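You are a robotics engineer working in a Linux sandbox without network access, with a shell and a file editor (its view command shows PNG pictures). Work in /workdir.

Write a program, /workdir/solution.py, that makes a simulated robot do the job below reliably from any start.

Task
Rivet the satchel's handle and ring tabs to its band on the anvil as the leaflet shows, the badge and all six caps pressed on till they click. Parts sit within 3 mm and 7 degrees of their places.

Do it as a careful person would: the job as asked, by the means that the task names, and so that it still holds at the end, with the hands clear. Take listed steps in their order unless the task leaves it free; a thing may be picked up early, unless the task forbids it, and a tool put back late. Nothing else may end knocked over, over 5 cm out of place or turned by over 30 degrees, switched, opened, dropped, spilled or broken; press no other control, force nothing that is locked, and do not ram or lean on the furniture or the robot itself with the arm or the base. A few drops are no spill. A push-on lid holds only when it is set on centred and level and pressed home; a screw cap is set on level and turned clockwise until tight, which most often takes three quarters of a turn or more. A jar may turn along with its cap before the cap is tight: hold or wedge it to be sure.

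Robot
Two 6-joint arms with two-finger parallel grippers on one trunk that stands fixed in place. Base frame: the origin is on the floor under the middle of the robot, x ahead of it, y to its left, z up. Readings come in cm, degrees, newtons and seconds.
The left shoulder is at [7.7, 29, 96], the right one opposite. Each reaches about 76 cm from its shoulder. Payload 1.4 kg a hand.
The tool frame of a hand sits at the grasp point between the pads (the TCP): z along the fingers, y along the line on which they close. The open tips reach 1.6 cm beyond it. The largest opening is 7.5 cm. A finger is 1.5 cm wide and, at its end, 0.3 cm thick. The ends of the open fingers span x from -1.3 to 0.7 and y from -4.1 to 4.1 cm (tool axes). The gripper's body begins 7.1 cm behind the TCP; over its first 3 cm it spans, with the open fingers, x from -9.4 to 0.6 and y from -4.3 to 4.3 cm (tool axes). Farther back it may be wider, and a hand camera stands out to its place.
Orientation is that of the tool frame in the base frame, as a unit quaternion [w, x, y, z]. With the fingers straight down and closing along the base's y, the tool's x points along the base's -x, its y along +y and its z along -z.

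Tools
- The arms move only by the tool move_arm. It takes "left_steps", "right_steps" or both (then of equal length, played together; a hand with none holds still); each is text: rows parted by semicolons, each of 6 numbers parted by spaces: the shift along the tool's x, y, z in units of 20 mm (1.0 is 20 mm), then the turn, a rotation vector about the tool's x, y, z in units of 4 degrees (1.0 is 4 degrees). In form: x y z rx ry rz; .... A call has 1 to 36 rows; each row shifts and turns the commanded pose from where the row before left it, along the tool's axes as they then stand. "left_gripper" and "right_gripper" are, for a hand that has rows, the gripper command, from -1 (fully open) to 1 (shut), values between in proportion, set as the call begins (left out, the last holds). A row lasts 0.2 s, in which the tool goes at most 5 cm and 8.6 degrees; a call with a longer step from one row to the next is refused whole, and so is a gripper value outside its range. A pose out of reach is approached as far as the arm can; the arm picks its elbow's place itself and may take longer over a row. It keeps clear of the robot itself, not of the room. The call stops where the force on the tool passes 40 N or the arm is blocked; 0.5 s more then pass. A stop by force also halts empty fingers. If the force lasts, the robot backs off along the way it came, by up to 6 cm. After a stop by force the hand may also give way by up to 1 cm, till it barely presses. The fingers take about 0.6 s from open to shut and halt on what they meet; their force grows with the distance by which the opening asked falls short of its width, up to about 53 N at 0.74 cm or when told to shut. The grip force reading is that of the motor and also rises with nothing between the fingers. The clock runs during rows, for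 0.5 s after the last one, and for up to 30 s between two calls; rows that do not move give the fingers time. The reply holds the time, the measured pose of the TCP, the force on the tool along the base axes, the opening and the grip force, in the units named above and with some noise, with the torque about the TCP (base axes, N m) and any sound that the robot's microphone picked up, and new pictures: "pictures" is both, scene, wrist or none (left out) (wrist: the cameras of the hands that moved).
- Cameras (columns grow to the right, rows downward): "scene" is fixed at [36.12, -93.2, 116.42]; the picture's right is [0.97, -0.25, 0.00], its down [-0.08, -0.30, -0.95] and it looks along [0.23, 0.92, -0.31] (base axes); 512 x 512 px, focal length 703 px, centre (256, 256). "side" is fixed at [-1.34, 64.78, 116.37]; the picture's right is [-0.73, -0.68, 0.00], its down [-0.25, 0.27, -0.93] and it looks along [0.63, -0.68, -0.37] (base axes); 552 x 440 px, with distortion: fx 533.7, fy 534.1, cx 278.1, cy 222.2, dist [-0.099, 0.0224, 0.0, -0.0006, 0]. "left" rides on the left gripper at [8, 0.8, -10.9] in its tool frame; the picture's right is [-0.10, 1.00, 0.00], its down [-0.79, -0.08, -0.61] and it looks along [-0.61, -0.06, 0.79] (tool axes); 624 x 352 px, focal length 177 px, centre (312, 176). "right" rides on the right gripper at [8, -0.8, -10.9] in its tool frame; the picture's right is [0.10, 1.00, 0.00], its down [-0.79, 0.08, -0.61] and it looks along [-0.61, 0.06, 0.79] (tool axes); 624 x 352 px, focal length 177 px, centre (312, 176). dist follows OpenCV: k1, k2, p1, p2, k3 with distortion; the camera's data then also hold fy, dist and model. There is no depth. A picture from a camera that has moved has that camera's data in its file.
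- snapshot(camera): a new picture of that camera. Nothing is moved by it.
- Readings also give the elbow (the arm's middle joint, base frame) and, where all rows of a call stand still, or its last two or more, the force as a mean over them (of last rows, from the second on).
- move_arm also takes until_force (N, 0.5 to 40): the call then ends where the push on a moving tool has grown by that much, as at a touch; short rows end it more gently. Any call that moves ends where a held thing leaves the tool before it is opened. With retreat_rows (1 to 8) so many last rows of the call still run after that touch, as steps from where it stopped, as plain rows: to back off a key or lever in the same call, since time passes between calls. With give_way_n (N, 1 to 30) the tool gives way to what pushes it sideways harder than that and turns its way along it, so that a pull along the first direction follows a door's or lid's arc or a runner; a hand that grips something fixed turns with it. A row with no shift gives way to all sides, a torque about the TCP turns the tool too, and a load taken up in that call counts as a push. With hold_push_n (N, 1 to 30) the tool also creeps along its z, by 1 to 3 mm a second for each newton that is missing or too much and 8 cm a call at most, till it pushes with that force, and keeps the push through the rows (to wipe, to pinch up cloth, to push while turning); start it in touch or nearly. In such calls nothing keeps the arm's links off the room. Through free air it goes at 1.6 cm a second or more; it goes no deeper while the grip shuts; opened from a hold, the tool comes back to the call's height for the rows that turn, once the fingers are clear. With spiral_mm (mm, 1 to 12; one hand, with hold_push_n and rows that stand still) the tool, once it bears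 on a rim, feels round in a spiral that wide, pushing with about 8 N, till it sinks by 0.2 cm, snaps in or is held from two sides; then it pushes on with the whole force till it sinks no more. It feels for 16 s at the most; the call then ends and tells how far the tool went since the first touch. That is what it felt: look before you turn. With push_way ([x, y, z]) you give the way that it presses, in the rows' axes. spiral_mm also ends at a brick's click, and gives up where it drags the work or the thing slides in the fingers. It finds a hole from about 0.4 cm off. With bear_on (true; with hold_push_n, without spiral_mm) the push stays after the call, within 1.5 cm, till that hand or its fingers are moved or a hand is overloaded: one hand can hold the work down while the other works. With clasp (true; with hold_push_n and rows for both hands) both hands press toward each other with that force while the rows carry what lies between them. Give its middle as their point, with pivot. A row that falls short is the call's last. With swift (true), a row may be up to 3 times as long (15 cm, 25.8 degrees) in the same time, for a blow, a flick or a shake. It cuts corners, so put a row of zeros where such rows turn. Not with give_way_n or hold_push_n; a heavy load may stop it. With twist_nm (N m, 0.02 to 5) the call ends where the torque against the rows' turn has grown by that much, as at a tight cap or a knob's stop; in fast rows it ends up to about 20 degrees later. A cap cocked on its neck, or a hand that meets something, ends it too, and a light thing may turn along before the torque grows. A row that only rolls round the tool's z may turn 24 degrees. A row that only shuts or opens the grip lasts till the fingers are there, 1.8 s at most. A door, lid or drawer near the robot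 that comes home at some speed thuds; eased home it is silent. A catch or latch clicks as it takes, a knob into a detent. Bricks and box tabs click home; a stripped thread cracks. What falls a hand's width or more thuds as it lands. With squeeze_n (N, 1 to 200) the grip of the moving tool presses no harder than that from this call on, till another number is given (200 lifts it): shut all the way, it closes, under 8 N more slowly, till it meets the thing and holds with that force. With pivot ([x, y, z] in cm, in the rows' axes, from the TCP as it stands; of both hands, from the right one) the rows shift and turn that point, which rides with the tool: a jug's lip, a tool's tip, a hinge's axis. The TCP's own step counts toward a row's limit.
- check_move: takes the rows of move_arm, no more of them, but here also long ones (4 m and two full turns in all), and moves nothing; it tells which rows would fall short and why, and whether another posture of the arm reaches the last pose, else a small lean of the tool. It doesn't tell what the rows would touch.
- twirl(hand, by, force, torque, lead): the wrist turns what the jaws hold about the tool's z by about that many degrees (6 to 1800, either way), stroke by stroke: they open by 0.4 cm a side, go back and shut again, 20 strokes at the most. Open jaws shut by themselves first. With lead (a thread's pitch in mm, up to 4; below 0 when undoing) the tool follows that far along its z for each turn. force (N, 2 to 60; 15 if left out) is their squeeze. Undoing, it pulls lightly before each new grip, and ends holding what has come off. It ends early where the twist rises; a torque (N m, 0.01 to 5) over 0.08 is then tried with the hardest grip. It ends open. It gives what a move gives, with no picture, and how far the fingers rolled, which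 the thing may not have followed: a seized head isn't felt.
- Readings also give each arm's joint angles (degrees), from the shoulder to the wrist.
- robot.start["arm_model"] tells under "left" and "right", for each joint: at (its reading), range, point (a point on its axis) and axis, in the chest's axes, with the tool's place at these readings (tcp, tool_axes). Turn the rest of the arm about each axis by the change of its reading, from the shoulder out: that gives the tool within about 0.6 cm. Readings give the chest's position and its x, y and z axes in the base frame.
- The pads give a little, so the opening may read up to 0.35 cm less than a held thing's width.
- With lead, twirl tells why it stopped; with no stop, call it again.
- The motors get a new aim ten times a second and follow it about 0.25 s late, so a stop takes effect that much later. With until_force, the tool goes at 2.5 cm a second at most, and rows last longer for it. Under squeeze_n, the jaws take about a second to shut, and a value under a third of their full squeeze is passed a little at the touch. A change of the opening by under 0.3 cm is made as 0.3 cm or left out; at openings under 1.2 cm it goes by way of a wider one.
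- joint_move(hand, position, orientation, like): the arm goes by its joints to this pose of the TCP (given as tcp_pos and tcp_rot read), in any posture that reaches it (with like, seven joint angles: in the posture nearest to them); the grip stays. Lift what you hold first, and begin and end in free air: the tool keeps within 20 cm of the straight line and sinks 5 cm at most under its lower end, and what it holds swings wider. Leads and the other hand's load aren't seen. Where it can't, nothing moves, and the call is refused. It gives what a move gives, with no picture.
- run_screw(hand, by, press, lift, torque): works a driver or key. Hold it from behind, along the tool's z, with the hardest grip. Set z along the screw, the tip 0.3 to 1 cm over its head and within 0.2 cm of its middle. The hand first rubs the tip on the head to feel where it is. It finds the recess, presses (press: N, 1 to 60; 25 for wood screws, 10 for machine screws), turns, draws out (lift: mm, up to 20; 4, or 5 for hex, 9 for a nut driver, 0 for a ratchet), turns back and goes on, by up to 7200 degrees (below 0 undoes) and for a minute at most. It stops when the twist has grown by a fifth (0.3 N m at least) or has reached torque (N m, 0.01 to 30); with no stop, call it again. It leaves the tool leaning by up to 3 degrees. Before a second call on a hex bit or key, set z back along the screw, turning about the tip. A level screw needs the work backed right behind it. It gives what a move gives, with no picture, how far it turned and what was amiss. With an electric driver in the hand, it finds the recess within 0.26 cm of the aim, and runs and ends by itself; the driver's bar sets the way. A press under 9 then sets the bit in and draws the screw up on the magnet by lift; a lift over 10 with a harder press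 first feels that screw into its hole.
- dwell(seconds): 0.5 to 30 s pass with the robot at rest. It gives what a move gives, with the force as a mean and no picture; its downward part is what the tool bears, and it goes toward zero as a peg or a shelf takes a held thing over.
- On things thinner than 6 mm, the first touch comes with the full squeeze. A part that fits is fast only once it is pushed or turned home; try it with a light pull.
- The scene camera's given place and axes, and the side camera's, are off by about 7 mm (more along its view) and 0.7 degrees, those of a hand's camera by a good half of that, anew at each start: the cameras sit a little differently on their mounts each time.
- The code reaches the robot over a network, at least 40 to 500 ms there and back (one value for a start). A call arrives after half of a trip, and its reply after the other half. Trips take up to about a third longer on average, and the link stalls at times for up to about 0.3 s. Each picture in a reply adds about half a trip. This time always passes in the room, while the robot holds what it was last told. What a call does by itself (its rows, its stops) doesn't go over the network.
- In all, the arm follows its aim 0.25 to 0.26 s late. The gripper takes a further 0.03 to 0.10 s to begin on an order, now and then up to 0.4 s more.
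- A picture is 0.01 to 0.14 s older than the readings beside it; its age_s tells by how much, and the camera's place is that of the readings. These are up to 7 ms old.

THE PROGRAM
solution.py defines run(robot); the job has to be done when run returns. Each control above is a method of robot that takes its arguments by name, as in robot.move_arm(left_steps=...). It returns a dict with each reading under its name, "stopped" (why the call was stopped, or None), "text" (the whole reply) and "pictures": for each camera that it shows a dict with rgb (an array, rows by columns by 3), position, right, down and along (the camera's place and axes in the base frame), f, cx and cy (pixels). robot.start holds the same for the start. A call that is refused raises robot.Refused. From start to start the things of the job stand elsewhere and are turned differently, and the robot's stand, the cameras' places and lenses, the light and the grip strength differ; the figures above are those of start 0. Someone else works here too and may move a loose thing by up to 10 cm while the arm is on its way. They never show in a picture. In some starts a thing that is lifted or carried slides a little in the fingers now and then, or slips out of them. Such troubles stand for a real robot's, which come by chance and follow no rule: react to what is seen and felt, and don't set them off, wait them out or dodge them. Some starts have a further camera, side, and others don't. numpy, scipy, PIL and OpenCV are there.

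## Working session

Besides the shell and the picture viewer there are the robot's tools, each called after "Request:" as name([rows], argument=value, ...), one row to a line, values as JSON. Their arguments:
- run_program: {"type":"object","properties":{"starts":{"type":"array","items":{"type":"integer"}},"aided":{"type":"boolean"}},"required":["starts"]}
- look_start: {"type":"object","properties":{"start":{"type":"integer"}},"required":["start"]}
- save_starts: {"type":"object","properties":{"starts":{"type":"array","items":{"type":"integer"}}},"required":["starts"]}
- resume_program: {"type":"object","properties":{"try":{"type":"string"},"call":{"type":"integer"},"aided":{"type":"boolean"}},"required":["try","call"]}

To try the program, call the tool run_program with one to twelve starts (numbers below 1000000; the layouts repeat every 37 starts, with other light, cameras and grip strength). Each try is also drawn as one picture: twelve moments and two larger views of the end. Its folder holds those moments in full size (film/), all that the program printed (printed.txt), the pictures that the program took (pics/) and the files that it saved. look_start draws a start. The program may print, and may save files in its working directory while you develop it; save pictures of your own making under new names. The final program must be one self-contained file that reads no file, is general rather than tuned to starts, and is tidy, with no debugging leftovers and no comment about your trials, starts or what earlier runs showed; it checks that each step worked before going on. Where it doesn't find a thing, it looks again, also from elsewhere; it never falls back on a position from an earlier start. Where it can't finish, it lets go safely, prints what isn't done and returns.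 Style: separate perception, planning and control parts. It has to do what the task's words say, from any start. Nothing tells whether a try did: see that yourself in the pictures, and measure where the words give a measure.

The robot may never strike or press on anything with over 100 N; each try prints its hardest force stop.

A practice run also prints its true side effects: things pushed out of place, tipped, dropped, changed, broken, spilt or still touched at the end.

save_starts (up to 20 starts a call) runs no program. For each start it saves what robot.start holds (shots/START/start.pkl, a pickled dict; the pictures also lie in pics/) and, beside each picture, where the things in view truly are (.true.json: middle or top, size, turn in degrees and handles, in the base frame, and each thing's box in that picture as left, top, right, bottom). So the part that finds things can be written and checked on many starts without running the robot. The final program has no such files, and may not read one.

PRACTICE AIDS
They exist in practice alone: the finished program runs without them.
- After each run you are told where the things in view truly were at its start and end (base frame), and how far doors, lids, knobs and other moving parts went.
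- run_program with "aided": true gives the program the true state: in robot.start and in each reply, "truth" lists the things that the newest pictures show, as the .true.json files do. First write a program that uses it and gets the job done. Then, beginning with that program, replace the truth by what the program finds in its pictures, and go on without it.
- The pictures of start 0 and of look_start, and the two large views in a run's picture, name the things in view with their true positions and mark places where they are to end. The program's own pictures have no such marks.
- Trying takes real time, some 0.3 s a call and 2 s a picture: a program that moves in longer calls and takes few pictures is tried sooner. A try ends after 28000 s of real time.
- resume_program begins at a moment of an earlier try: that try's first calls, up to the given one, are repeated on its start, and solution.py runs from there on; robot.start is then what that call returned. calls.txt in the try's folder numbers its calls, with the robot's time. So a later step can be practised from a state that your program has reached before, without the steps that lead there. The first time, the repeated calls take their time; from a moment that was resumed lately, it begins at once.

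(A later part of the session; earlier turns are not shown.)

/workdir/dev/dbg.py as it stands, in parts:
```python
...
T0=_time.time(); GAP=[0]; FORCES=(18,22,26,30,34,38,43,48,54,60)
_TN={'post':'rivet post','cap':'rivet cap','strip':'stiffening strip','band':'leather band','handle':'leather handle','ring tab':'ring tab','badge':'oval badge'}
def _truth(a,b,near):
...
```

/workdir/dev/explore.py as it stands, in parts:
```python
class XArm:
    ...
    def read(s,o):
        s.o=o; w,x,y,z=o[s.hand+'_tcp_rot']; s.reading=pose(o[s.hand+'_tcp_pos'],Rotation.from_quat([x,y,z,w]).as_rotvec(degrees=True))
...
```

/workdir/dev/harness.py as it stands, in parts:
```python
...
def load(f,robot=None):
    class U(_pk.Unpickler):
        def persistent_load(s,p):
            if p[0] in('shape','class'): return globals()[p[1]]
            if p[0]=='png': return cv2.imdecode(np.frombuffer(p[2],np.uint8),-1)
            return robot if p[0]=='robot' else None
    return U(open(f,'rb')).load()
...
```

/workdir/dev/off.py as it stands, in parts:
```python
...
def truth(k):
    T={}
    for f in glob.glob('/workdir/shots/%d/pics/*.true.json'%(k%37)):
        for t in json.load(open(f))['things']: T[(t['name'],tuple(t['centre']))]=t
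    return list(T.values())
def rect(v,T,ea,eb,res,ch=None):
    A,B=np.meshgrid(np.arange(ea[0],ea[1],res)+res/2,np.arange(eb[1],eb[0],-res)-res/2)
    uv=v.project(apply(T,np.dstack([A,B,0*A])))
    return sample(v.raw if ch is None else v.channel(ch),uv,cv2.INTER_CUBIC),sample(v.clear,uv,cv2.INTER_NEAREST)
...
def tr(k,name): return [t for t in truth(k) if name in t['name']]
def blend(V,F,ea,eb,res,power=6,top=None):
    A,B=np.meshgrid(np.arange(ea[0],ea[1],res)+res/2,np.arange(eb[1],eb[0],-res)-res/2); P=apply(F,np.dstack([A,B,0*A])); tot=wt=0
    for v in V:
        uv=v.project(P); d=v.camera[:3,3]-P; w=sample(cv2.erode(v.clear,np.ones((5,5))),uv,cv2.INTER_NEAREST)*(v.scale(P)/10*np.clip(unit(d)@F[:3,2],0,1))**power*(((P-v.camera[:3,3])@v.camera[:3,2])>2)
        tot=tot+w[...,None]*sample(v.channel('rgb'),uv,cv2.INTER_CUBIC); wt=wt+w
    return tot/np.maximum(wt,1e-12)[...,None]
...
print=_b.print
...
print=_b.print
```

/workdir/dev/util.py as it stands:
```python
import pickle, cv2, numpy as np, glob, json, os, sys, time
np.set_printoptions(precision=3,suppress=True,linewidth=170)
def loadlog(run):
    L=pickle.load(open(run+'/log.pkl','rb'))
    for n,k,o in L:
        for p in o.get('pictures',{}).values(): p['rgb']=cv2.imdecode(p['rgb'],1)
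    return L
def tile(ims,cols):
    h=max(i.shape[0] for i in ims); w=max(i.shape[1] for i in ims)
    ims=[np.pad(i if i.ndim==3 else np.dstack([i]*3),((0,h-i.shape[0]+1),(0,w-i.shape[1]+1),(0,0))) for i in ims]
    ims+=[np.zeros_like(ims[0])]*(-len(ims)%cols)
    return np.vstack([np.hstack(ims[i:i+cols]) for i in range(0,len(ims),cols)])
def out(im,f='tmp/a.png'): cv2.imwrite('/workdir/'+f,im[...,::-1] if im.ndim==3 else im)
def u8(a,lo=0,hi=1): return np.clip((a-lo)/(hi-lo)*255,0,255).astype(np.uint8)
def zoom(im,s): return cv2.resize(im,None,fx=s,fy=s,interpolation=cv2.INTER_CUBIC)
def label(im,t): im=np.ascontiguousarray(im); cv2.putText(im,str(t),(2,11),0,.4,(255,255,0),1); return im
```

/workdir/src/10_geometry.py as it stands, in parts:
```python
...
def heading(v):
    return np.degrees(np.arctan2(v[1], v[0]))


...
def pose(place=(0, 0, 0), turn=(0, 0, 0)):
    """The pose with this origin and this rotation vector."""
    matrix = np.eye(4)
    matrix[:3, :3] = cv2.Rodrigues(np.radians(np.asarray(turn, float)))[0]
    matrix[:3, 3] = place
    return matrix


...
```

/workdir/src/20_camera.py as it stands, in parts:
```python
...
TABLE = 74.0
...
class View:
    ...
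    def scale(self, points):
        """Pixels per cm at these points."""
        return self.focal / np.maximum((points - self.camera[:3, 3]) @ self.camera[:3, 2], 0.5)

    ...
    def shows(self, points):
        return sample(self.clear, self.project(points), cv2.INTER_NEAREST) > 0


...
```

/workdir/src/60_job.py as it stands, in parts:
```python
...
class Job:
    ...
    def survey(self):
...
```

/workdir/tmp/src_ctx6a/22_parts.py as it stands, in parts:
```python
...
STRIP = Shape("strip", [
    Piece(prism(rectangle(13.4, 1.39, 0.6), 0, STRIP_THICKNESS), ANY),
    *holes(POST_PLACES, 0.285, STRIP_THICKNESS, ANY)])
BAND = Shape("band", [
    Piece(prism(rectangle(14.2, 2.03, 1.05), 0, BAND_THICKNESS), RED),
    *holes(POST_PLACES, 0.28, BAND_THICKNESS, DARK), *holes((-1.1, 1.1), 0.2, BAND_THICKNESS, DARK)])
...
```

View /workdir/runs/037_start4/film.png

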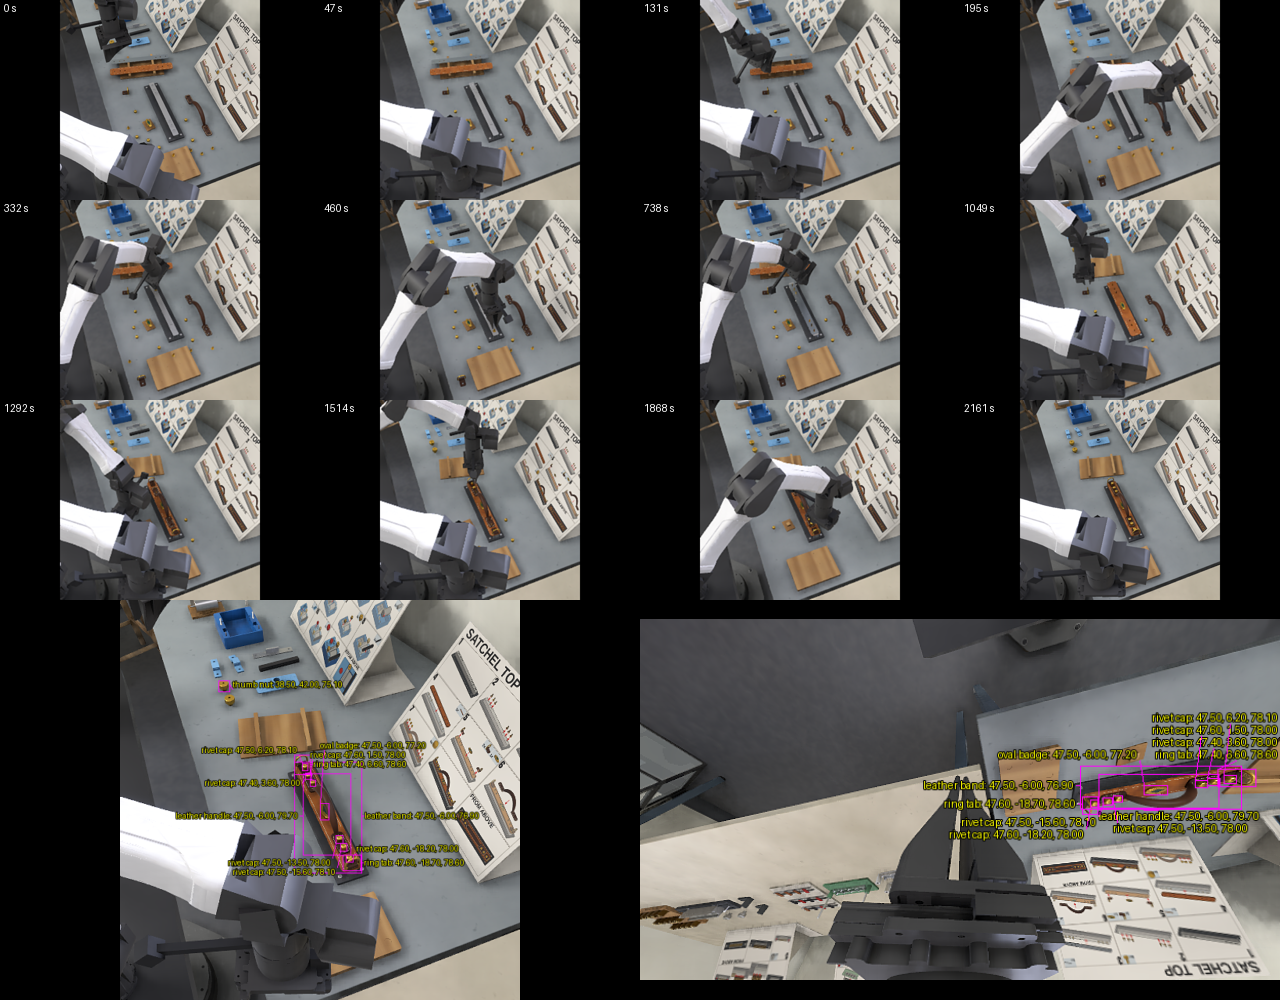

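```bash
cd /workdir && grep -n "PUSH cap \[47.3  6.1" -A22 runs/037_start4/dev.txt | cut -c1-420; sed -n 420,450p runs/037_start4/calls.txt | tr '\n' '|' | cut -c1-900; echo; grep -l "heard" runs/037_start6/.link/* | head -3; ls -la runs/037_start6/.link | sed -n 4,8p
```

```text
237:PUSH cap [47.3  6.1 77.7]->[47.3  6.1 77.7] left cost 1.0 tilt 0->0 az -120->-120 at [-0.1 -0.1  0.9] r 48 gap 0.0
238-   on top [-0.09 -0.09 -0.  ] [-0.03  0.29  4.26] 0.0
239-   press 18 [-0.12  0.04  0.05] [-1.93  1.32  1.57] []
240-   press 22 [-0.12  0.15 -0.  ] [-1.25  0.43  2.8 ] []
241-   press 26 [-0.16  0.16 -0.  ] [-1.34  0.56  2.74] []
242-   on top [-0.08 -0.17  0.02] [0.27 0.12 2.66] 0.0
243-   on top [-0.03 -0.17  0.02] [ 0.05 -0.1   3.57] 0.0
244-   on top [-0.12 -0.09  0.03] [ 0.18 -0.27  2.2 ] 0.0
245-   press 30 [ 0.01  0.08 -0.02] [-1.39  0.79  1.77] []
246-   press 34 [-0.02  0.19 -0.02] [-0.5   0.59  3.21] []
247-   press 38 [-0.01  0.23  0.01] [-1.49  1.43  1.78] []
248-   on top [-0.04 -0.    0.01] [-0.43  0.41  1.91] 0.0
249-   press 43 [-0.2   0.47  0.22] [ 0.  -0.2  0.9] ['stopped in row 11 (left hand): the arm was blocked (hand on something outside); the commanded pose is now the measured one']
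250-   on top [-0.44  0.13 -0.19] [-0.06  0.48  6.2 ] 0.0
251-   on top [-0.66 -0.03 -1.12] [-0.73  0.95  2.65] 0.0
252-   on top [-0.58  0.09 -1.12] [ 0.15 -0.52  3.63] 0.0
253-   on top [-0.52  0.11 -1.12] [-0.22 -0.37  4.22] 0.0
254-   on top [-0.48  0.12 -1.12] [-2.61  1.35  2.81] 0.0
255-   on top [-0.37  0.12 -1.08] [-2.48  0.84  3.07] 0.0
256-   press 48 [-0.5   0.38 -0.03] [-1.7  0.7  1.5] ['stopped in row 11 (left hand): the force on the tool passed its limit at 44 N (the readings are from after the stop); the commanded pose is now the measured one']
257-  SNAP cap False 48
258-STEP DONE the cap at 12.1 cm from the anvil's middle call 447 real 3967
259-PLAN cap at 9.6 cm from th cap [ 34.  -14.5  74. ]->[47.5  3.5 77.7] left cost 1.4 tilt 20->20 az -60->-75 at [ 0.2 -0.3  0.4]
420 1347.9 s move_arm|421 1349.3 s move_arm|422 1350.1 s check_move|423 1358.1 s move_arm|424 1359.7 s move_arm|425 1361.7 s move_arm|426 1363.2 s move_arm|427 1365.0 s move_arm|428 1368.0 s move_arm|429 1371.2 s move_arm|430 1374.8 s move_arm|431 1378.4 s move_arm|432 1381.4 s move_arm|433 1384.4 s move_arm|434 1387.4 s move_arm|435 1391.2 s move_arm|436 1395.0 s move_arm|437 1399.0 s move_arm|438 1402.0 s move_arm|439 1404.9 s move_arm|440 1407.9 s move_arm|441 1411.0 s move_arm|442 1414.0 s move_arm|443 1417.0 s move_arm|444 1420.1 s move_arm|445 1423.1 s move_arm|446 1426.1 s move_arm|447 1428.6 s move_arm|448 1431.3 s check_move|449 1437.3 s move_arm|450 1439.7 s move_arm|

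-rw-r--r-- 1 agent agent  5145 Jan  1  1970 answer0
-rw-r--r-- 1 agent agent  3926 Jan  1  1970 answer1
-rw-r--r-- 1 agent agent  3953 Jan  1  1970 answer10
-rw-r--r-- 1 agent agent  3932 Jan  1  1970 answer100
-rw-r--r-- 1 agent agent  3966 Jan  1  1970 answer101
```

```bash
cd /workdir && grep -n "PUSH cap \[ 47.5 -15.8" -A22 runs/037_start4/dev.txt | cut -c1-150 | tail -12;  grep -n "STEP DONE the band" -A48 runs/037_start3/dev.txt | grep -v "cand\|rivets" | cut -c1-200
```

```text
354-   press 38 [-0.06  0.14 -0.03] [-0.57 -0.5   2.76] []
355-   press 43 [-0.2   0.26  0.13] [0.4 0.1 0.3] ['stopped in row 12 (right hand): the arm was blocked (hand on something outside); the commanded pos
356-   on top [ 0.12 -0.02 -0.07] [0.81 0.5  6.84] 0.0
357-   press 48 [-0.53  0.24  0.13] [ 0.   0.3 -0.1] ['stopped in row 10 (right hand): the force on the tool passed its limit at 45 N (the readings ar
358-   on top [ 0.06 -0.13 -0.05] [-1.38  0.06  5.25] 0.0
359-   press 54 [-0.71  0.07  0.14] [-0.7 -0.2  0.7] ['stopped in row 10 (right hand): the force on the tool passed its limit at 44 N (the readings ar
360-  SNAP cap False 54
361-STEP DONE the cap at -9.6 cm from the anvil's middle call 607 real 4551
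362-gone []
363-rivets []
364-gone []
365-rivets []
191:STEP DONE the band at 0.0 cm from the anvil's middle call 305 real 3292
192-PLAN badge at 0.0 cm from  badge [36.1  1.  75.4]->[46.7  9.1 77.4] left cost 0.8 tilt 5->5 az -90->-90 at [-0.3  0.   0.1]
193- seen q 0.93 [ 0.08  0.05 -0.    0.    0.    0.05] [0.93, 0.93] None
194- at grasp q 0.96 err [ 0.06 -0.08  0.08 -0.06 -0.12 -0.11] [ 0.1  -0.15  0.3 ]
195- shut w 1.68 of 1.76 []
196-  in hand [1.0] [-0.02 -0.02 -0.   -0.07  0.17 -0.09] w 1.68 None
197-  in hand [0.96] [ 0.01  0.    0.01  0.01  0.08 -0.02] w 1.68 None
198-  in hand [0.96] [ 0.01  0.    0.    0.04 -0.04  0.07] w 1.68 None
199-  in hand [0.96] [ 0.    0.   -0.    0.03  0.    0.04] w 1.68 None
200-   dab [-0.05  0.05 -0.15] [-0.2  0.1  1.3] j [-0.05  0.28 -0.1   0.07 -0.17 -0.1 ]
201-   levelled [0.01 0.09 0.12] None
202-   dab [ 0.18  0.22 -0.03] [-1.2  0.7  2.1] j [-0.35  0.3  -0.51  0.35 -0.04 -0.24]
203-   dab [-0.07  0.25 -0.03 -0.07  0.25 -0.02] [-1.2  0.7  2.5] j [-0.17 -0.06  0.22  0.16  0.14 -0.07]
204-   dab [ 0.12  0.03 -0.03] [-0.6  0.3  2. ] j [-0.06  0.1  -0.11 -0.15  0.14  0.14]
205-   dab [-0.17 -0.08  0.07 -0.17 -0.08  0.08] [-0.4  0.2  2.4] j [ 0.09 -0.12  0.04  0.25 -0.24  0.13]
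206-   dab [ 0.02 -0.15  0.07] [-1.5  0.4  2.9] j [ 0.09  0.34 -0.84  0.63 -0.13  0.07]
207-   dab [-0.1  -0.07  0.08] [ 1.  -0.5  3.3] j [ 0.09  0.11 -0.38  0.53 -0.1   0.09]
208-   dab [-0.02 -0.12  0.1 ] [ 0.5 -0.5  3.2] j [ 0.09  0.18 -0.6   0.56 -0.13  0.08]
209-   dab [-0.01 -0.13  0.09] [-0.7  0.2  2.6] j [ 0.09  0.22 -0.64  0.57 -0.14  0.  ]
210-   dab [ 0.35 -0.18  0.07  0.36 -0.18  0.07] [-1.6  1.7  2.3] j [ 0.09  0.42 -0.96  0.12  0.29 -0.2 ]
211-   dab [-0.1   0.04  0.08 -0.1   0.04  0.09] [-0.1  0.3  3.6] j [ 0.09  0.14 -0.4   0.7   0.17 -0.07]
212-  DABS badge left 10
213- RESULT badge at 0.0 cm from  q 0.97 [ 0.06 -0.11  0.09 -0.   -0.26 -0.63] None call 338
214-PUSH badge [46.7  9.2 77.4]->[46.7  9.2 77.4] left cost 0.0 tilt 0->0 az -120->-120 at [-0.1  0.   0.6] r 46 gap 0.0
215-   on top [ 0.02 -0.11  0.17] [ 0.39 -0.08  3.84] 0.0
216-   press 18 [0.   0.   0.01] [0.6  0.08 2.7 ] []
217-   press 22 [ 0.    0.03 -0.04] [-0.56  0.03  3.5 ] []
218-   press 26 [-0.2  -0.04 -0.  ] [-1.82  0.95  0.16] []
219-   on top [-0.09 -0.18  0.16] [-0.12  0.15  3.44] 0.0
220-   on top [-0.17 -0.07  0.16] [-0.04 -0.23  3.74] 0.0
221-   on top [-0.19 -0.06  0.15] [-0.38  0.2   3.17] 0.0
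222-   on top [-0.23 -0.05  0.14] [-1.55  0.54  3.2 ] 0.0
223-   on top [ 0.08 -0.11  0.15] [-0.69 -0.24  4.02] 0.0
224-   press 30 [ 0.1  -0.01  0.03] [-1.21  0.61  2.46] []
225-   press 34 [0.05 0.11 0.02] [ 0.64 -0.64  2.88] []
226-   press 38 [ 0.08  0.04 -0.01] [-1.6   0.27  2.7 ] []
227-   press 43 [0.02 0.16 0.02] [-0.3  0.6  1.1] ['stopped in row 11 (left hand): the arm was blocked (hand on something outside); the commanded pose is now the measured one']
228-   on top [ 0.05 -0.2   0.04] [-1.19  0.59  6.35] 0.0
229-   on top [ 0.09 -0.23  0.06] [ 0.26 -0.27  6.13] 0.0
230-   on top [ 0.11 -0.24  0.05] [ 0.92 -0.79  6.11] 0.0
231-   on top [ 0.16 -0.15  0.01] [ 1.29 -0.72  7.87] 0.0
232-   on top [ 0.17 -0.15  0.05] [ 0.86 -0.77  5.6 ] 0.0
233-   on top [ 0.16 -0.19  0.03] [ 0.47 -0.27  7.17] 0.0
234-   press 48 [0.25 0.19 0.01] [ 1.  -0.1  2.5] ['stopped in row 10 (left hand): the force on the tool passed its limit at 41 N (the readings are from after the stop); the commanded pose is now the 
235-   on top [ 0.33 -0.32  0.01] [0.78 0.09 6.01] 0.0
236-   on top [ 0.28 -0.34 -0.01] [1.63 0.03 7.29] 0.0
237-   on top [ 0.24 -0.28  0.01] [0.69 0.2  6.56] 0.0
238-   on top [ 0.09 -0.22  0.01] [0.17 0.33 5.92] 0.0
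239-   on top [-0.29 -0.11 -0.05] [ 1.08 -0.84  6.85] 0.0
```

```bash
cd /workdir && sed -n 240,420p runs/037_start3/dev.txt | grep -v "cand\|rivets\|gone\|   dab\|on top\|in hand\|at grasp" | cut -c1-190 | head -50; tail -12 runs/037_start3/dev.txt | cut -c1-150 | head -4
```

```text
   press 54 [0.18 0.22 0.01] [0.5 0.  3.2] ['stopped in row 11 (left hand): the force on the tool passed its limit at 47 N (the readings are from after the stop); the commanded pose is now t
   press 60 [ 0.    0.26 -0.05] [-1.2  0.9  2.6] ['stopped in row 10 (left hand): the force on the tool passed its limit at 49 N (the readings are from after the stop); the commanded pose is
  SNAP badge False 60
 RESULT badge at 0.0 cm from  q 0.61 [ -0.18   0.05   0.38  -6.67  21.41 -17.38] None call 383
PLAN badge at 0.0 cm from  badge [46.3  9.3 77.7]->[46.7  9.1 77.4] left cost 5.1 tilt 11->25 az -16->0 at [ 0.  -0.3  0.4]
 seen q 0.35 [ 0.41 -0.09  0.01  0.    0.   -0.07] [0.35, 0.34] None
TROUBLE a badge is not where it should be call 385
ANVIL [46.69  9.11 74.  ] 90.3 call 470
STOCK handle(63.2,-4.7,73.9) ring tab(26.9,-10.2,74.0) ring tab(42.2,19.5,73.9) cap(58.1,10.6,74.0) cap(33.9,-4.2,74.0) cap(36.7,9.5,74.0) cap(29.3,-17.4,74.0) cap(54.9,7.3,74.0) cap(38.6,25
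ANVIL [46.69  9.11 74.  ] 90.3 call 497
STOCK handle(63.2,-4.7,73.9) ring tab(26.9,-10.2,74.0) ring tab(42.2,19.5,73.9) cap(58.0,10.5,74.0) cap(33.9,-4.3,74.0) cap(36.7,9.3,74.0) cap(29.3,-17.4,74.0) cap(54.8,7.3,74.0) cap(38.6,25
PLAN badge at 0.0 cm from  badge [17.4 17.9 74. ]->[46.7  9.1 77.4] left cost 3.5 tilt 15->15 az 5->90 at [0.  0.  0.2]
 seen q 0.00 [0. 0. 0. 0. 0. 0.] [0.0, 0.0] None
TROUBLE a badge is not where it should be call 499
  refused right right hand would fall short: row 13, 14 (row 13: the arm would meet the robot's body; short by 3.1 cm and 5.0 degrees; no clear posture reaches the la
  refused right right hand would fall short: row 13, 14 (row 13: the arm would meet the robot's body; short by 3.4 cm and 5.0 degrees; no clear posture reaches the la
  refused right right hand would fall short: row 13, 14 (row 13: the arm would meet the robot's body; short by 3.1 cm and 5.0 degrees; no clear posture reaches the la
  refused right right hand would fall short: row 13, 14 (row 13: the arm would meet the robot's body; short by 3.4 cm and 5.0 degrees; no clear posture reaches the la
  refused right right hand would fall short: row 12, 13, 14 (row 12: the arm would meet the robot's body; short by 3.1 cm and 5.0 degrees; no clear posture reaches th
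  refused right right hand would fall short: row 12, 13, 14 (row 12: the arm would meet the robot's body; short by 1.5 cm and 3.0 degrees; no clear posture reaches th
  refused right right hand would fall short: row 12, 13, 14 (row 12: the arm would meet the robot's body; short by 0.9 cm and 1.0 degrees; no clear posture reaches th
  refused right right hand would fall short: row 13, 14 (row 13: the arm would meet the robot's body; short by 2.5 cm and 5.0 degrees; no clear posture reaches the la
  refused right right hand would fall short: row 12, 13, 14 (row 12: the arm would meet the robot's body; short by 4.3 cm and 6.0 degrees; no clear posture reaches th
  refused right right hand would fall short: row 12, 13, 14 (row 12: the arm would meet the robot's body; short by 2.9 cm and 4.0 degrees; no clear posture reaches th
  refused right right hand would fall short: row 12, 13, 14 (row 12: the arm would meet the robot's body; short by 1.6 cm and 3.0 degrees; no clear posture reaches th
  refused left left hand would fall short: row 12, 13, 14 (row 12: the arm would meet the robot's body; short by 2.5 cm and 12.0 degrees; no clear posture reaches th
  refused right right hand would fall short: row 12, 13, 14 (row 12: the arm would meet the robot's body; short by 3.5 cm and 5.0 degrees; no clear posture reaches th
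  refused right right hand would fall short: row 13, 14 (row 13: the arm would meet the robot's body; short by 3.1 cm and 5.0 degrees; no clear posture reaches the la
  refused right right hand would fall short: row 13, 14 (row 13: the arm would meet the robot's body; short by 3.2 cm and 5.0 degrees; no clear posture reaches the la
  refused left left hand would fall short: row 12, 13, 14 (row 12: the arm would meet the robot's body; short by 1.0 cm and 4.0 degrees; no clear posture reaches the
  refused right right hand would fall short: row 12, 13, 14 (row 12: the arm would meet the robot's body; short by 4.1 cm and 7.0 degrees; no clear posture reaches th
  refused right right hand would fall short: row 12, 13, 14 (row 12: the arm would meet the robot's body; short by 3.5 cm and 4.0 degrees; no clear posture reaches th
  refused right right hand would fall short: row 12, 13, 14 (row 12: the arm would meet the robot's body; short by 2.7 cm and 4.0 degrees; no clear posture reaches th
  refused left left hand would fall short: row 12, 13, 14 (row 12: the arm would meet the robot's body; short by 2.7 cm and 13.0 degrees; no clear posture reaches th
  refused right right hand would fall short: row 13, 14 (row 13: the arm would meet the robot's body; short by 2.9 cm and 4.0 degrees; no clear posture reaches the la
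  refused right right hand would fall short: row 12, 13, 14 (row 12: the arm would meet the robot's body; short by 3.4 cm and 4.0 degrees; no clear posture reaches th
  refused right right hand would fall short: row 12, 13, 14 (row 12: the arm would meet the robot's body; short by 5.5 cm and 8.0 degrees; no clear posture reaches th
  refused right right hand would fall short: row 13, 14 (row 13: the arm would meet the robot's body; short by 3.6 cm and 6.0 degrees; no clear posture reaches the la
  refused right right hand would fall short: row 13, 14 (row 13: the arm would meet the robot's body; short by 3.8 cm and 6.0 degrees; no clear posture reaches the la
  refused left left hand would fall short: row 11, 12, 13, 14 (row 11: the arm would meet the robot's body; short by 2.8 cm and 12.0 degrees; no clear posture reache
  refused right right hand would fall short: row 12, 13, 14 (row 12: the arm would meet the robot's body; short by 4.1 cm and 6.0 degrees; no clear posture reaches th
  refused left left hand would fall short: row 13, 14 (row 13: the arm would meet the robot's body; short by 3.9 cm and 17.0 degrees; no clear posture reaches the la
  refused left left hand would fall short: row 12, 13, 14 (row 12: the arm would meet the robot's body; short by 0.3 cm and 1.0 degrees; no clear posture reaches the
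  refused right right hand would fall short: row 12, 13, 14 (row 12: the arm would meet the robot's body; short by 4.1 cm and 8.0 degrees; no clear posture reaches th
  refused right right hand would fall short: row 12, 13, 14 (row 12: the arm would meet the robot's body; short by 3.4 cm and 4.0 degrees; no clear posture reaches th
  refused right right hand would fall short: row 12, 13, 14 (row 12: the arm would meet the robot's body; short by 3.5 cm and 5.0 degrees; no clear posture reaches th
ANVIL [46.69  9.11 74.  ] 90.3 call 549
STOCK handle(63.3,-4.7,73.9) ring tab(27.1,-10.3,74.0) ring tab(42.2,19.5,73.9) cap(58.0,10.5,74.0) cap(34.0,-4.4,74.0) cap(36.7,9.3,74.0) cap(29.4,-17.6,74.0) cap(54.8,7.3,74.0) cap(38.6,25
PLAN badge at 0.0 cm from  badge [52.5 56.5 74. ]->[46.7  9.1 77.4] left cost 4.1 tilt 25->25 az 35->-90 at [0.3 0.  0.4]
 seen q 0.35 [ 0.95  0.65  0.   -0.    0.   -0.79] [0.23, 0.35] None
TROUBLE no hand gets at a badge call 1254
Stopped: the badge at 0.0 cm from the anvil's middle does not stay in its place.
Not done: the badge at 0.0 cm from the anvil's middle.
Not done: the ring tab at 12.1 cm from the anvil's middle.
```

View /workdir/runs/037_start3/film.png

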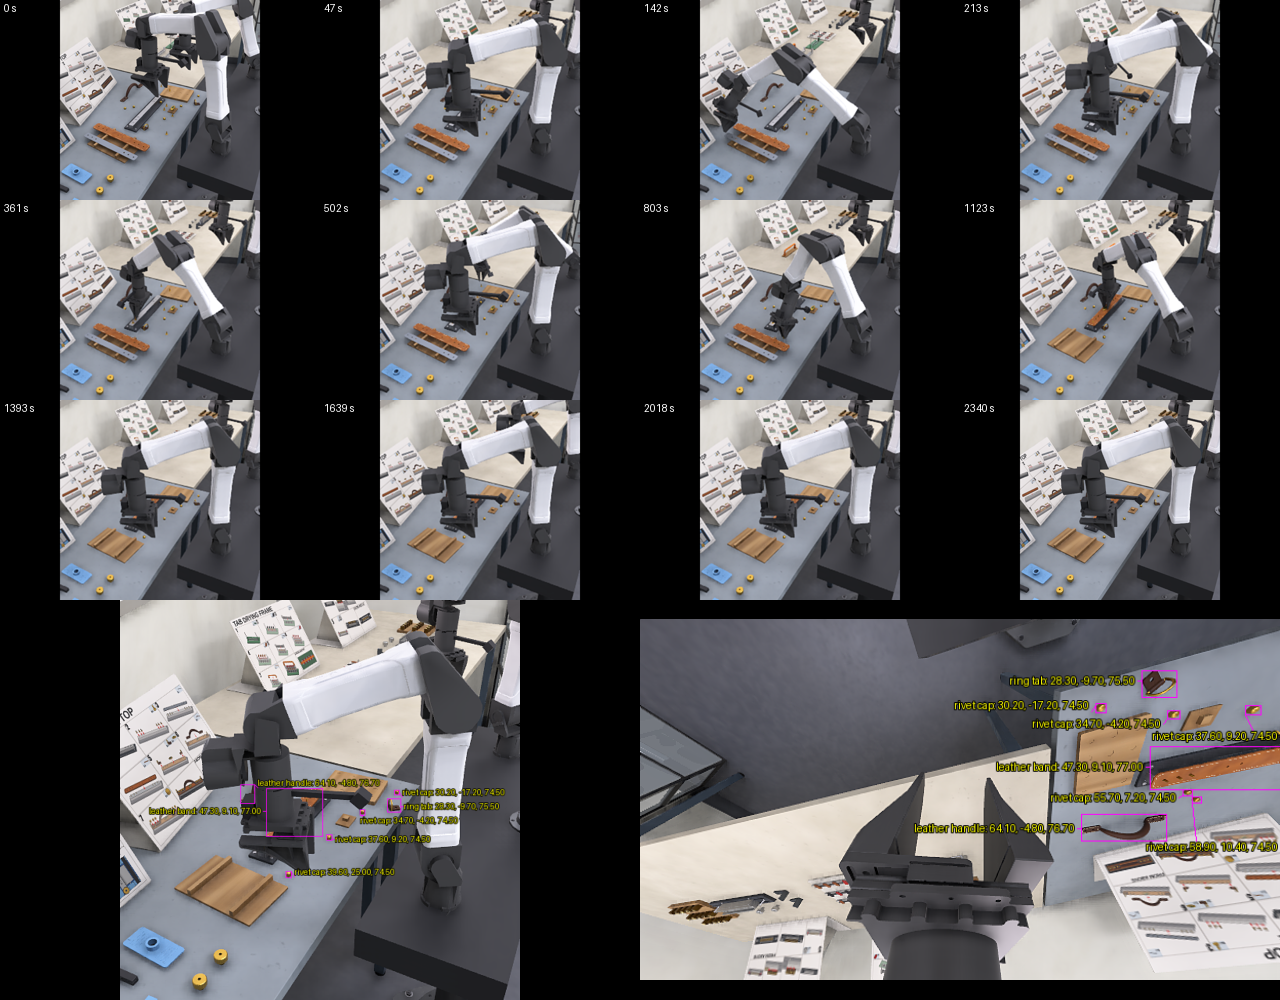

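```bash
cd /workdir && grep -A12 "^PLAN badge" runs/037_start4/dev.txt | grep "dab\|levell" | cut -c1-120; for k in 0 5 6 8 9 25; do echo "== $k"; grep -v "^   dab\|in hand\|cand\|gold\|at grasp\|shut w\|levelled\|rivets\|^   on top\|^gone\|^PLAN post\| seen q 0.[89]\| seen q 1\|STEP DONE\|refused\|RESULT post.* t0 " runs/037_start$k/dev.txt | cut -c1-165 | sed 's/^STOCK.*/STOCK/' | tr '\n' '|' | sed 's/|  DABS post//g' | tr '|' '\n'; done
```

```text
   dab [ 0.01 -0.05 -0.1 ] [-1.2 -0.6  1.4] j [ 0.08  0.82 -1.34  1.16  0.28 -0.03]
   levelled [ 0.01 -0.08  0.07] None
   dab [-0.25  0.19 -0.02 -0.25  0.19  0.01] [-1.8 -0.9  1.9] j [ 0.46  0.53 -1.02  1.16  0.35  0.43]
   dab [-0.02  0.06 -0.09 -0.02  0.06 -0.08] [0.3 0.4 2.7] j [ 0.16  0.3  -0.37  0.21  0.28  0.2 ]
== 0
ANVIL [51.83 -1.74 74.  ] 89.8 call 57
STOCK
EXAMINED cap [47.5  7.3 74.6] t90 0.00 -> cap [48.3  7.4 74.6] t89 0.93 T [48.4, 8.0, 74.6] y-87 t90
EXAMINED post [ 55.2 -25.1  74.6] t105 0.00 -> post [ 55.2 -25.1  74.5] t105 0.86 T [56.7, -24.3, 74.4] y-106 t105
TROUBLE a post is not where it should be call 80
ANVIL [51.83 -1.74 74.  ] 89.8 call 116
STOCK
EXAMINED post [ 55.3 -24.9  74.5] t105 0.00 -> post [ 55.2 -25.1  74.5] t105 0.85 T [56.7, -24.3, 74.4] y-106 t105 left 4 right 2 right 3 right 4 right 6
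RELAY post [ 55.3 -25.2  74.5]->[43.8 -3.7 74.6] right cost 9.8 tilt 15->15 az -6->120 at [0.1 0.  0.4] tilt 106 -> 106
== 5
ANVIL [56.86  3.86 74.  ] 90.0 call 47
STOCK
EXAMINED cap [39.7 -2.7 74.5] t90 0.00 -> cap [39.8 -3.  74. ] t0 0.98 T [40.7, -2.9, 74.5] y-161 t0 left 4 left 1 left 3 right 6 right 4 right 4
PLAN strip at 0.0 cm from  strip [57.3 29.9 76. ]->[56.9  3.9 76.6] left cost 4.9 tilt 45->45 az -22->-90 at [-1.8  0.   0. ]
 seen q 0.15 [ 0.19 -0.14  0.03 -0.   -0.   -0.09] [0.15, 0.18] T [59.6, 30.1, 76.1] y-20 t0
TROUBLE a strip is not where it should be call 195
ANVIL [56.86  3.86 74.  ] 90.0 call 208
STOCK
PLAN strip at 0.0 cm from  strip [58.9 29.7 76. ]->[56.9  3.9 76.6] left cost 4.9 tilt 45->45 az -20->-90 at [-2.8  0.   0. ]
 seen q 0.28 [0.24 0.34 0.01 0.   0.   1.36] [0.28, 0.24] T [59.6, 30.1, 76.1] y-20 t0
TROUBLE a strip is not where it should be call 224
ANVIL [56.86  3.86 74.  ] 90.0 call 231
STOCK
PLAN strip at 0.0 cm from  strip [58.9 29.7 76. ]->[56.9  3.9 76.6] left cost 4.9 tilt 45->45 az -20->-90 at [-2.8  0.   0. ]
== 6
ANVIL [42.3  13.99 74.  ] 89.9 call 61
STOCK
EXAMINED cap [ 25.6 -18.   75. ] t179 0.00 -> post [ 25.5 -17.9  74.2] t0 0.93 T [26.0, -17.7, 74.8] y-17 t0 left 4 left 3 left 3
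== 8
ANVIL [41.52 14.48 74.  ] 90.5 call 60
STOCK
EXAMINED cap [46.3  6.1 74.9] t179 0.00 -> cap [46.3  6.1 75. ] t179 1.14 T [47.2, 5.7, 74.5] y103 t180 left 4
LOST post 0.0 [23.97 18.59 78.5 ] ['stopped in row 8 (left hand): the held thing left the tool; the commanded pose is now the measured one'] T [24.8, 18.2, 74.8] y16
TROUBLE a post is not where it should be call 96
== 9
ANVIL [46.95  9.3  74.  ] 90.4 call 58
STOCK left 8 left 7 left 4 right 7 right 8 right 4
PLAN strip at 0.0 cm from  strip [40.1 40.4 76.1]->[46.9  9.3 76.6] left cost 0.5 tilt 10->10 az 8->-90 at [ 0.3  0.  -0.3]
  DABS strip left 2
 RESULT strip at 0.0 cm from  q 0.85 [ 0.03 -0.03  0.02  0.    2.14  0.02] T [47.5, 8.9, 76.7] y-90 t0 call 235
 POSTS [0.75 0.83 0.72 0.64 0.62 0.69]
PLAN band at 0.0 cm from t band [40.9 34.2 76. ]->[46.9  9.3 76.8] left cost 0.0 tilt 10->10 az 8->-90 at [ 0.3  0.  -0.3]
== 25
ANVIL [57.59 -3.16 74.  ] 44.7 call 43
STOCK
 seen q 0.00 [0. 0. 0. 0. 0. 0.] [0.0, 0.0] T [64.8, -1.8, 74.8] y147 t0
TROUBLE a post is not where it should be call 46
```

```bash
cd /workdir && cat > tmp/t7.py <<'EOF'
exec(open('/workdir/dev/off.py').read())
S=load('/workdir/runs/037_start25/survey.pkl'); V=S['V']; sc=S['sc']
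print(len(V)); print([(t['name'][-6:],t['centre'],t['yaw']) for t in truth(25)])
im=blend(V[:20],pose((0,0,TABLE+1)),(15,85),(-45,50),0.12)
im=np.clip(im*140,0,255).astype(np.uint8)
a=cv2.imread('/workdir/shots/25/pics/000_scene.png')[...,::-1]
im=np.rot90(im); h=im.shape[0]; a=cv2.resize(a,(h,h))
out(np.hstack([im,a]))
EOF
python3 tmp/t7.py
```

```text
30
[(' strip', [71.3, 25.0, 76.1], -44.0), ('r band', [66.7, 20.1, 76.2], -44.0), ('t post', [64.8, -1.8, 74.8], 147.0), ('t post', [71.3, -9.2, 74.8], 166.0), ('handle', [43.5, 7.1, 76.7], 39.0), ('ng tab', [55.7, 8.7, 75.5], -147.0), ('ng tab', [64.2, -8.9, 75.5], -98.0), ('et cap', [54.0, -19.7, 74.5], -156.0), ('et cap', [33.0, -3.7, 74.5], 102.0), ('et cap', [50.4, -31.9, 74.5], 71.0), ('et cap', [41.0, -6.8, 74.5], 109.0), ('et cap', [57.3, -27.0, 74.5], -143.0), ('et cap', [61.4, -13.4, 74.5], 14.0), (' badge', [48.4, -1.7, 75.6], -141.0), ('e rest', [48.4, -1.7, 74.7], -141.0), (' shelf', [24.4, -64.0, 75.4], -132.0)]
```

View /workdir/tmp/a.png

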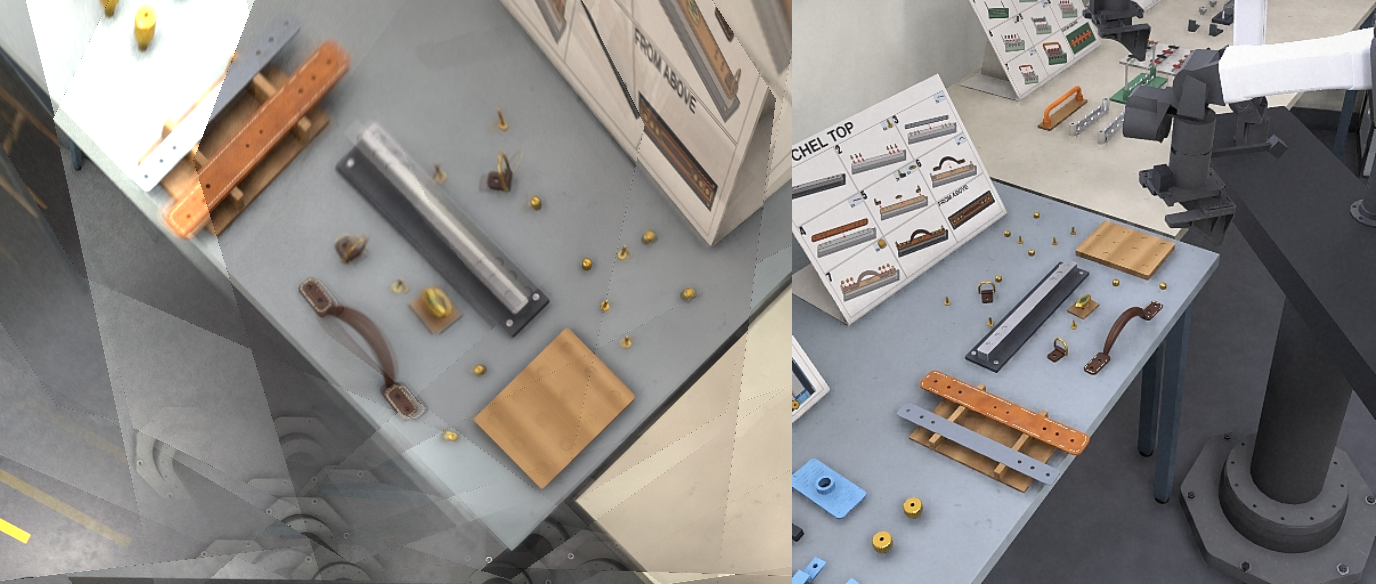

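```bash
cd /workdir && cat > tmp/t7.py <<'EOF'
exec(open('/workdir/dev/off.py').read())
names=collections.Counter(t['name'] for k in range(37) for t in truth(k)); print(names.most_common(22))
for k in range(37):
    T=truth(k); g=lambda n:[(t['centre'][:2],int(t['yaw'])) for t in T if n in t['name']][:1]
    print(k,'A',g('anvil'),'B',g('leather band'),'H',g('leather handle'),'S',g('shelf'))
ims=[]
for k in range(37):
    a=cv2.imread('/workdir/shots/%d/pics/000_right.png'%k)[...,::-1]; b=cv2.imread('/workdir/shots/%d/pics/000_left.png'%k)[...,::-1]
    im=np.ascontiguousarray(cv2.resize(np.hstack([a[:,200:],b[:,:424]]),(300,125),interpolation=cv2.INTER_AREA)); cv2.putText(im,str(k),(2,16),0,.6,(255,255,0),2); ims.append(im)
ims+=[ims[0]*0]*3
out(np.vstack([np.hstack(ims[i:i+5]) for i in range(0,40,5)]))
EOF
python3 tmp/t7.py | cut -c1-400
```

```text
[('rivet post', 207), ('rivet cap', 192), ('ring tab', 74), ('stiffening strip', 37), ('leather band', 37), ('leather handle', 37), ('oval badge', 3), ('badge rest', 2), ('strap rest', 1), ('rivet block', 1), ('comb shelf', 1)]
0 A [] B [([54.5, 23.2], 10)] H [([69.7, 3.1], 72)] S []
1 A [] B [([37.7, 32.9], -16)] H [([53.7, 6.5], -79)] S []
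2 A [] B [([50.8, 27.2], -11)] H [([59.9, 9.1], 99)] S []
3 A [] B [([47.7, 31.0], -6)] H [([64.1, -4.8], 89)] S []
4 A [] B [([46.5, 18.0], -12)] H [([60.0, -12.8], 90)] S []
5 A [] B [([57.4, 23.8], -20)] H [([71.3, 4.9], 102)] S []
6 A [] B [([39.7, 38.0], -11)] H [([57.2, 12.6], 58)] S []
7 A [] B [([45.7, 32.8], 12)] H [([63.5, 0.3], 94)] S []
8 A [] B [([43.2, 36.2], 18)] H [([53.3, -1.9], -74)] S []
9 A [] B [([41.6, 33.8], 7)] H [([56.2, 13.7], -89)] S []
10 A [] B [([40.2, 16.3], -3)] H [([57.0, -2.0], 110)] S []
11 A [] B [([42.6, 27.9], 6)] H [([58.0, 0.2], -90)] S []
12 A [] B [([47.8, 32.5], -13)] H [([54.2, 12.5], -97)] S []
13 A [] B [([34.5, 29.1], -24)] H [([50.6, 7.6], 93)] S []
14 A [] B [([48.7, 31.9], -14)] H [([59.4, 8.9], -83)] S []
15 A [] B [([40.3, 30.1], 4)] H [([56.0, 9.3], -95)] S []
16 A [] B [([30.0, 29.3], -10)] H [([49.4, 5.5], 101)] S []
17 A [] B [([40.5, 31.5], 5)] H [([62.9, 4.9], 87)] S []
18 A [] B [([39.2, 28.8], -29)] H [([48.7, -4.6], -87)] S []
19 A [] B [([39.2, 19.1], -2)] H [([52.3, -2.8], -90)] S []
20 A [] B [([41.3, 37.9], -9)] H [([58.3, 0.6], 100)] S []
21 A [] B [([41.3, 19.3], 15)] H [([48.0, -4.5], -27)] S []
22 A [] B [([46.7, 25.2], 6)] H [([56.9, -13.0], 65)] S []
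23 A [] B [([37.5, 30.1], -22)] H [([54.5, 11.3], -42)] S []
24 A [] B [([34.4, 30.3], -10)] H [([46.8, 8.7], -81)] S []
25 A [] B [([66.7, 20.1], -44)] H [([43.5, 7.1], 39)] S [([24.4, -64.0], -132)]
26 A [] B [([46.3, 30.6], 4)] H [([59.3, 9.5], -90)] S []
27 A [] B [([54.6, 14.6], -3)] H [([72.9, -7.4], -108)] S []
28 A [] B [([50.4, 21.0], -18)] H [([66.8, -1.8], 84)] S []
29 A [] B [([45.3, 29.3], 14)] H [([59.3, -3.4], -103)] S []
30 A [] B [([37.8, 31.2], -3)] H [([51.4, 12.3], -103)] S []
31 A [] B [([58.3, 28.3], 14)] H [([71.3, 10.0], -87)] S []
32 A [] B [([43.2, 32.0], 0)] H [([59.4, 9.5], -89)] S []
33 A [] B [([38.7, 23.3], -7)] H [([62.7, 4.4], 93)] S []
34 A [] B [([34.3, 18.3], -15)] H [([52.1, -17.6], 94)] S []
35 A [] B [([43.2, 16.2], 16)] H [([55.3, -17.4], 92)] S []
36 A [] B [([37.1, 29.3], 13)] H [([57.4, 4.0], 94)] S []
```

View /workdir/tmp/a.png

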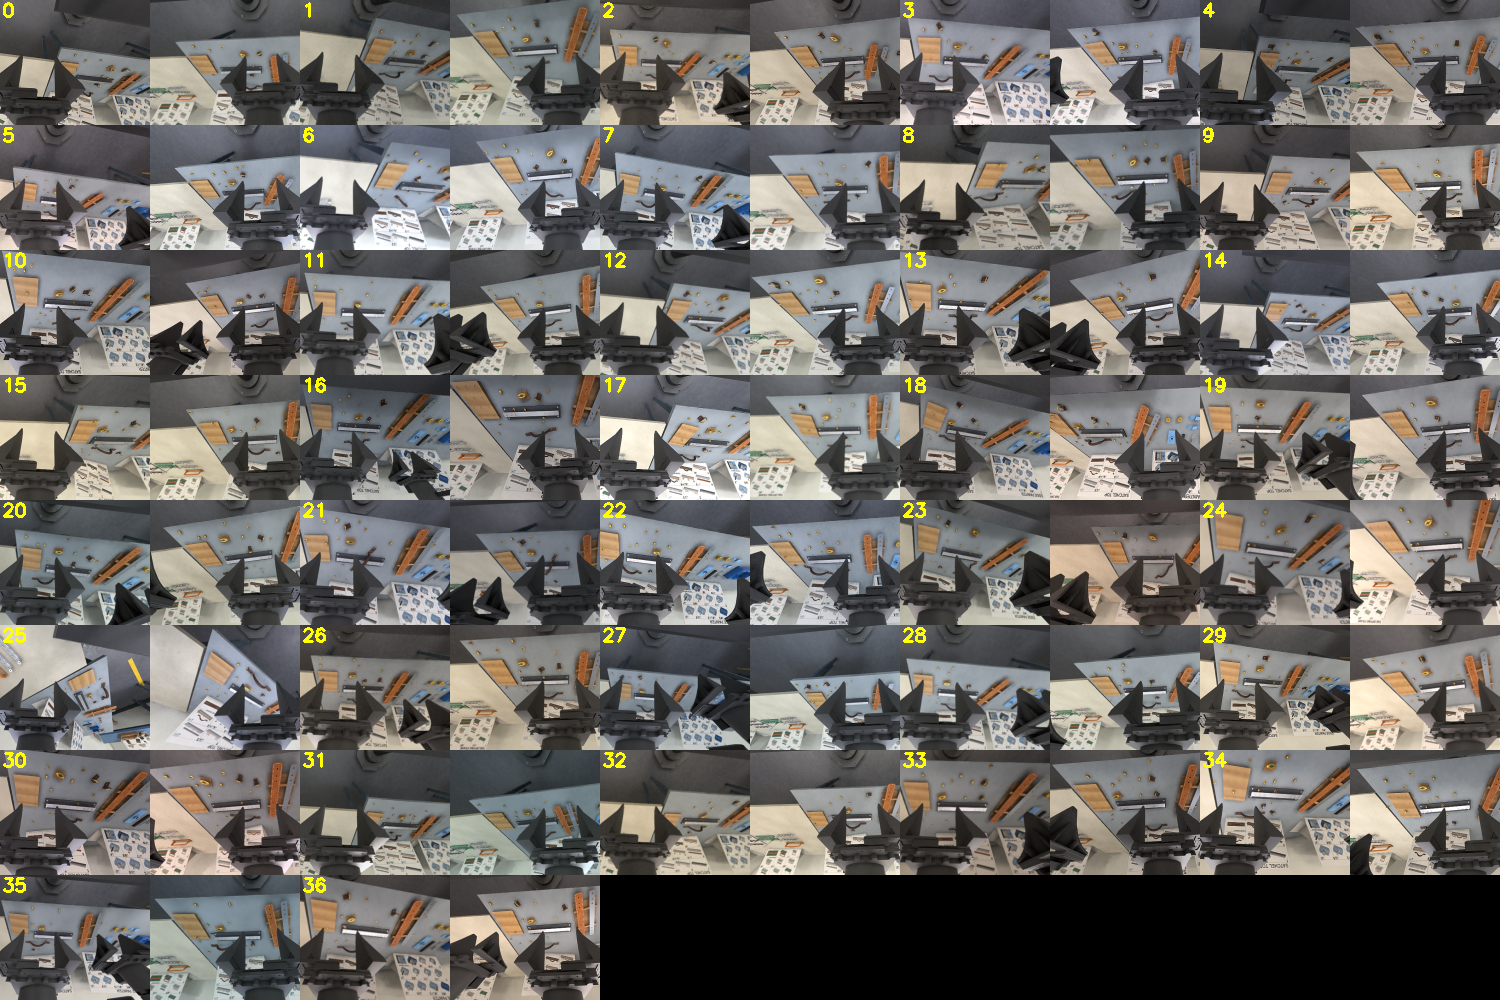

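```bash
cd /workdir && cat > tmp/t7.py <<'EOF'
exec(open('/workdir/dev/off.py').read())
for k in (25,5,6):
    S=load('/workdir/runs/037_start%d/survey.pkl'%k); V=S['V']; sc=S['sc']
    for h in ('right','left'): print(k,h,[int(v.white[1]) for v in V if v.eye.hand==h],np.round([np.log(v.white[2]/v.white[0]) for v in V if v.eye.hand==h],2)[:12])
ims=[]
for k in (25,5):
    S=load('/workdir/runs/037_start%d/survey.pkl'%k); V=S['V']; sc=S['sc']
    t=tr(k,'strip')[0]; F=pose((*t['centre'][:2],76.15),t['yaw']*Z)
    for b in sc.loose:
        if b.shape in (STRIP,BAND): print(k,b.shape.name,b.place,heading(b.pose[:3,0]),tr(k,b.shape.name)[0]['centre'])
    for v in sorted(V,key=lambda v:-v.scale(F[:3,3])*v.shows(F[:3,3]))[:3]:
        im,m=rect(v,F,(-17,17),(-4,4),0.05); ims.append(im*m[...,None]); print('scale',v.scale(F[:3,3]))
out(np.vstack([np.hstack([ims[i],ims[i+3]]) for i in range(3)]))
EOF
python3 tmp/t7.py | cut -c1-400
```

```text
25 right [140, 135, 154, 160, 155, 129, 135, 156, 107, 146, 130, 147, 125, 150, 132] [0.11 0.09 0.13 0.13 0.13 0.08 0.15 0.13 0.1  0.13 0.14 0.11]
25 left [90, 117, 145, 143, 80, 97, 84, 136, 104, 97, 128, 90, 154, 141, 149] [0.12 0.11 0.14 0.14 0.13 0.11 0.14 0.11 0.11 0.13 0.11 0.11]
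5 right [82, 90, 142, 153, 149, 84, 95, 141, 79, 79, 155, 143, 141, 145] [ 0.   -0.01  0.03  0.03  0.02  0.   -0.02  0.02  0.    0.01  0.02  0.02]
5 left [100, 136, 173, 163, 162, 102, 159, 163, 92, 98, 160, 158, 155, 147, 157, 174, 151, 150] [0.12 0.14 0.14 0.13 0.14 0.1  0.14 0.14 0.11 0.11 0.12 0.14]
6 right [151, 154, 149, 158, 189, 138, 143, 143, 142, 156, 139, 133, 113] [ 0.17  0.19  0.19  0.18 -0.05  0.18  0.18  0.18  0.17  0.18  0.18  0.17]
6 left [141, 154, 166, 159, 164, 156, 167, 165, 162, 145, 152, 122, 180, 135, 161, 159, 124, 126, 152, 114, 166, 156, 156] [0.16 0.17 0.16 0.17 0.16 0.16 0.17 0.16 0.16 0.16 0.15 0.17]
25 band [66.69 19.43 75.99] -44.367744120344206 [66.7, 20.1, 76.2]
scale 7.174059120767763
scale 6.241564956128567
scale 6.099970610812139
5 band [56.66 23.77 75.99] -19.965455522709245 [57.4, 23.8, 76.2]
5 strip [58.93 30.08 76.03] -20.009050880552635 [59.6, 30.1, 76.1]
scale 9.119731126133294
scale 7.640451511403646
scale 7.134614203971492
```

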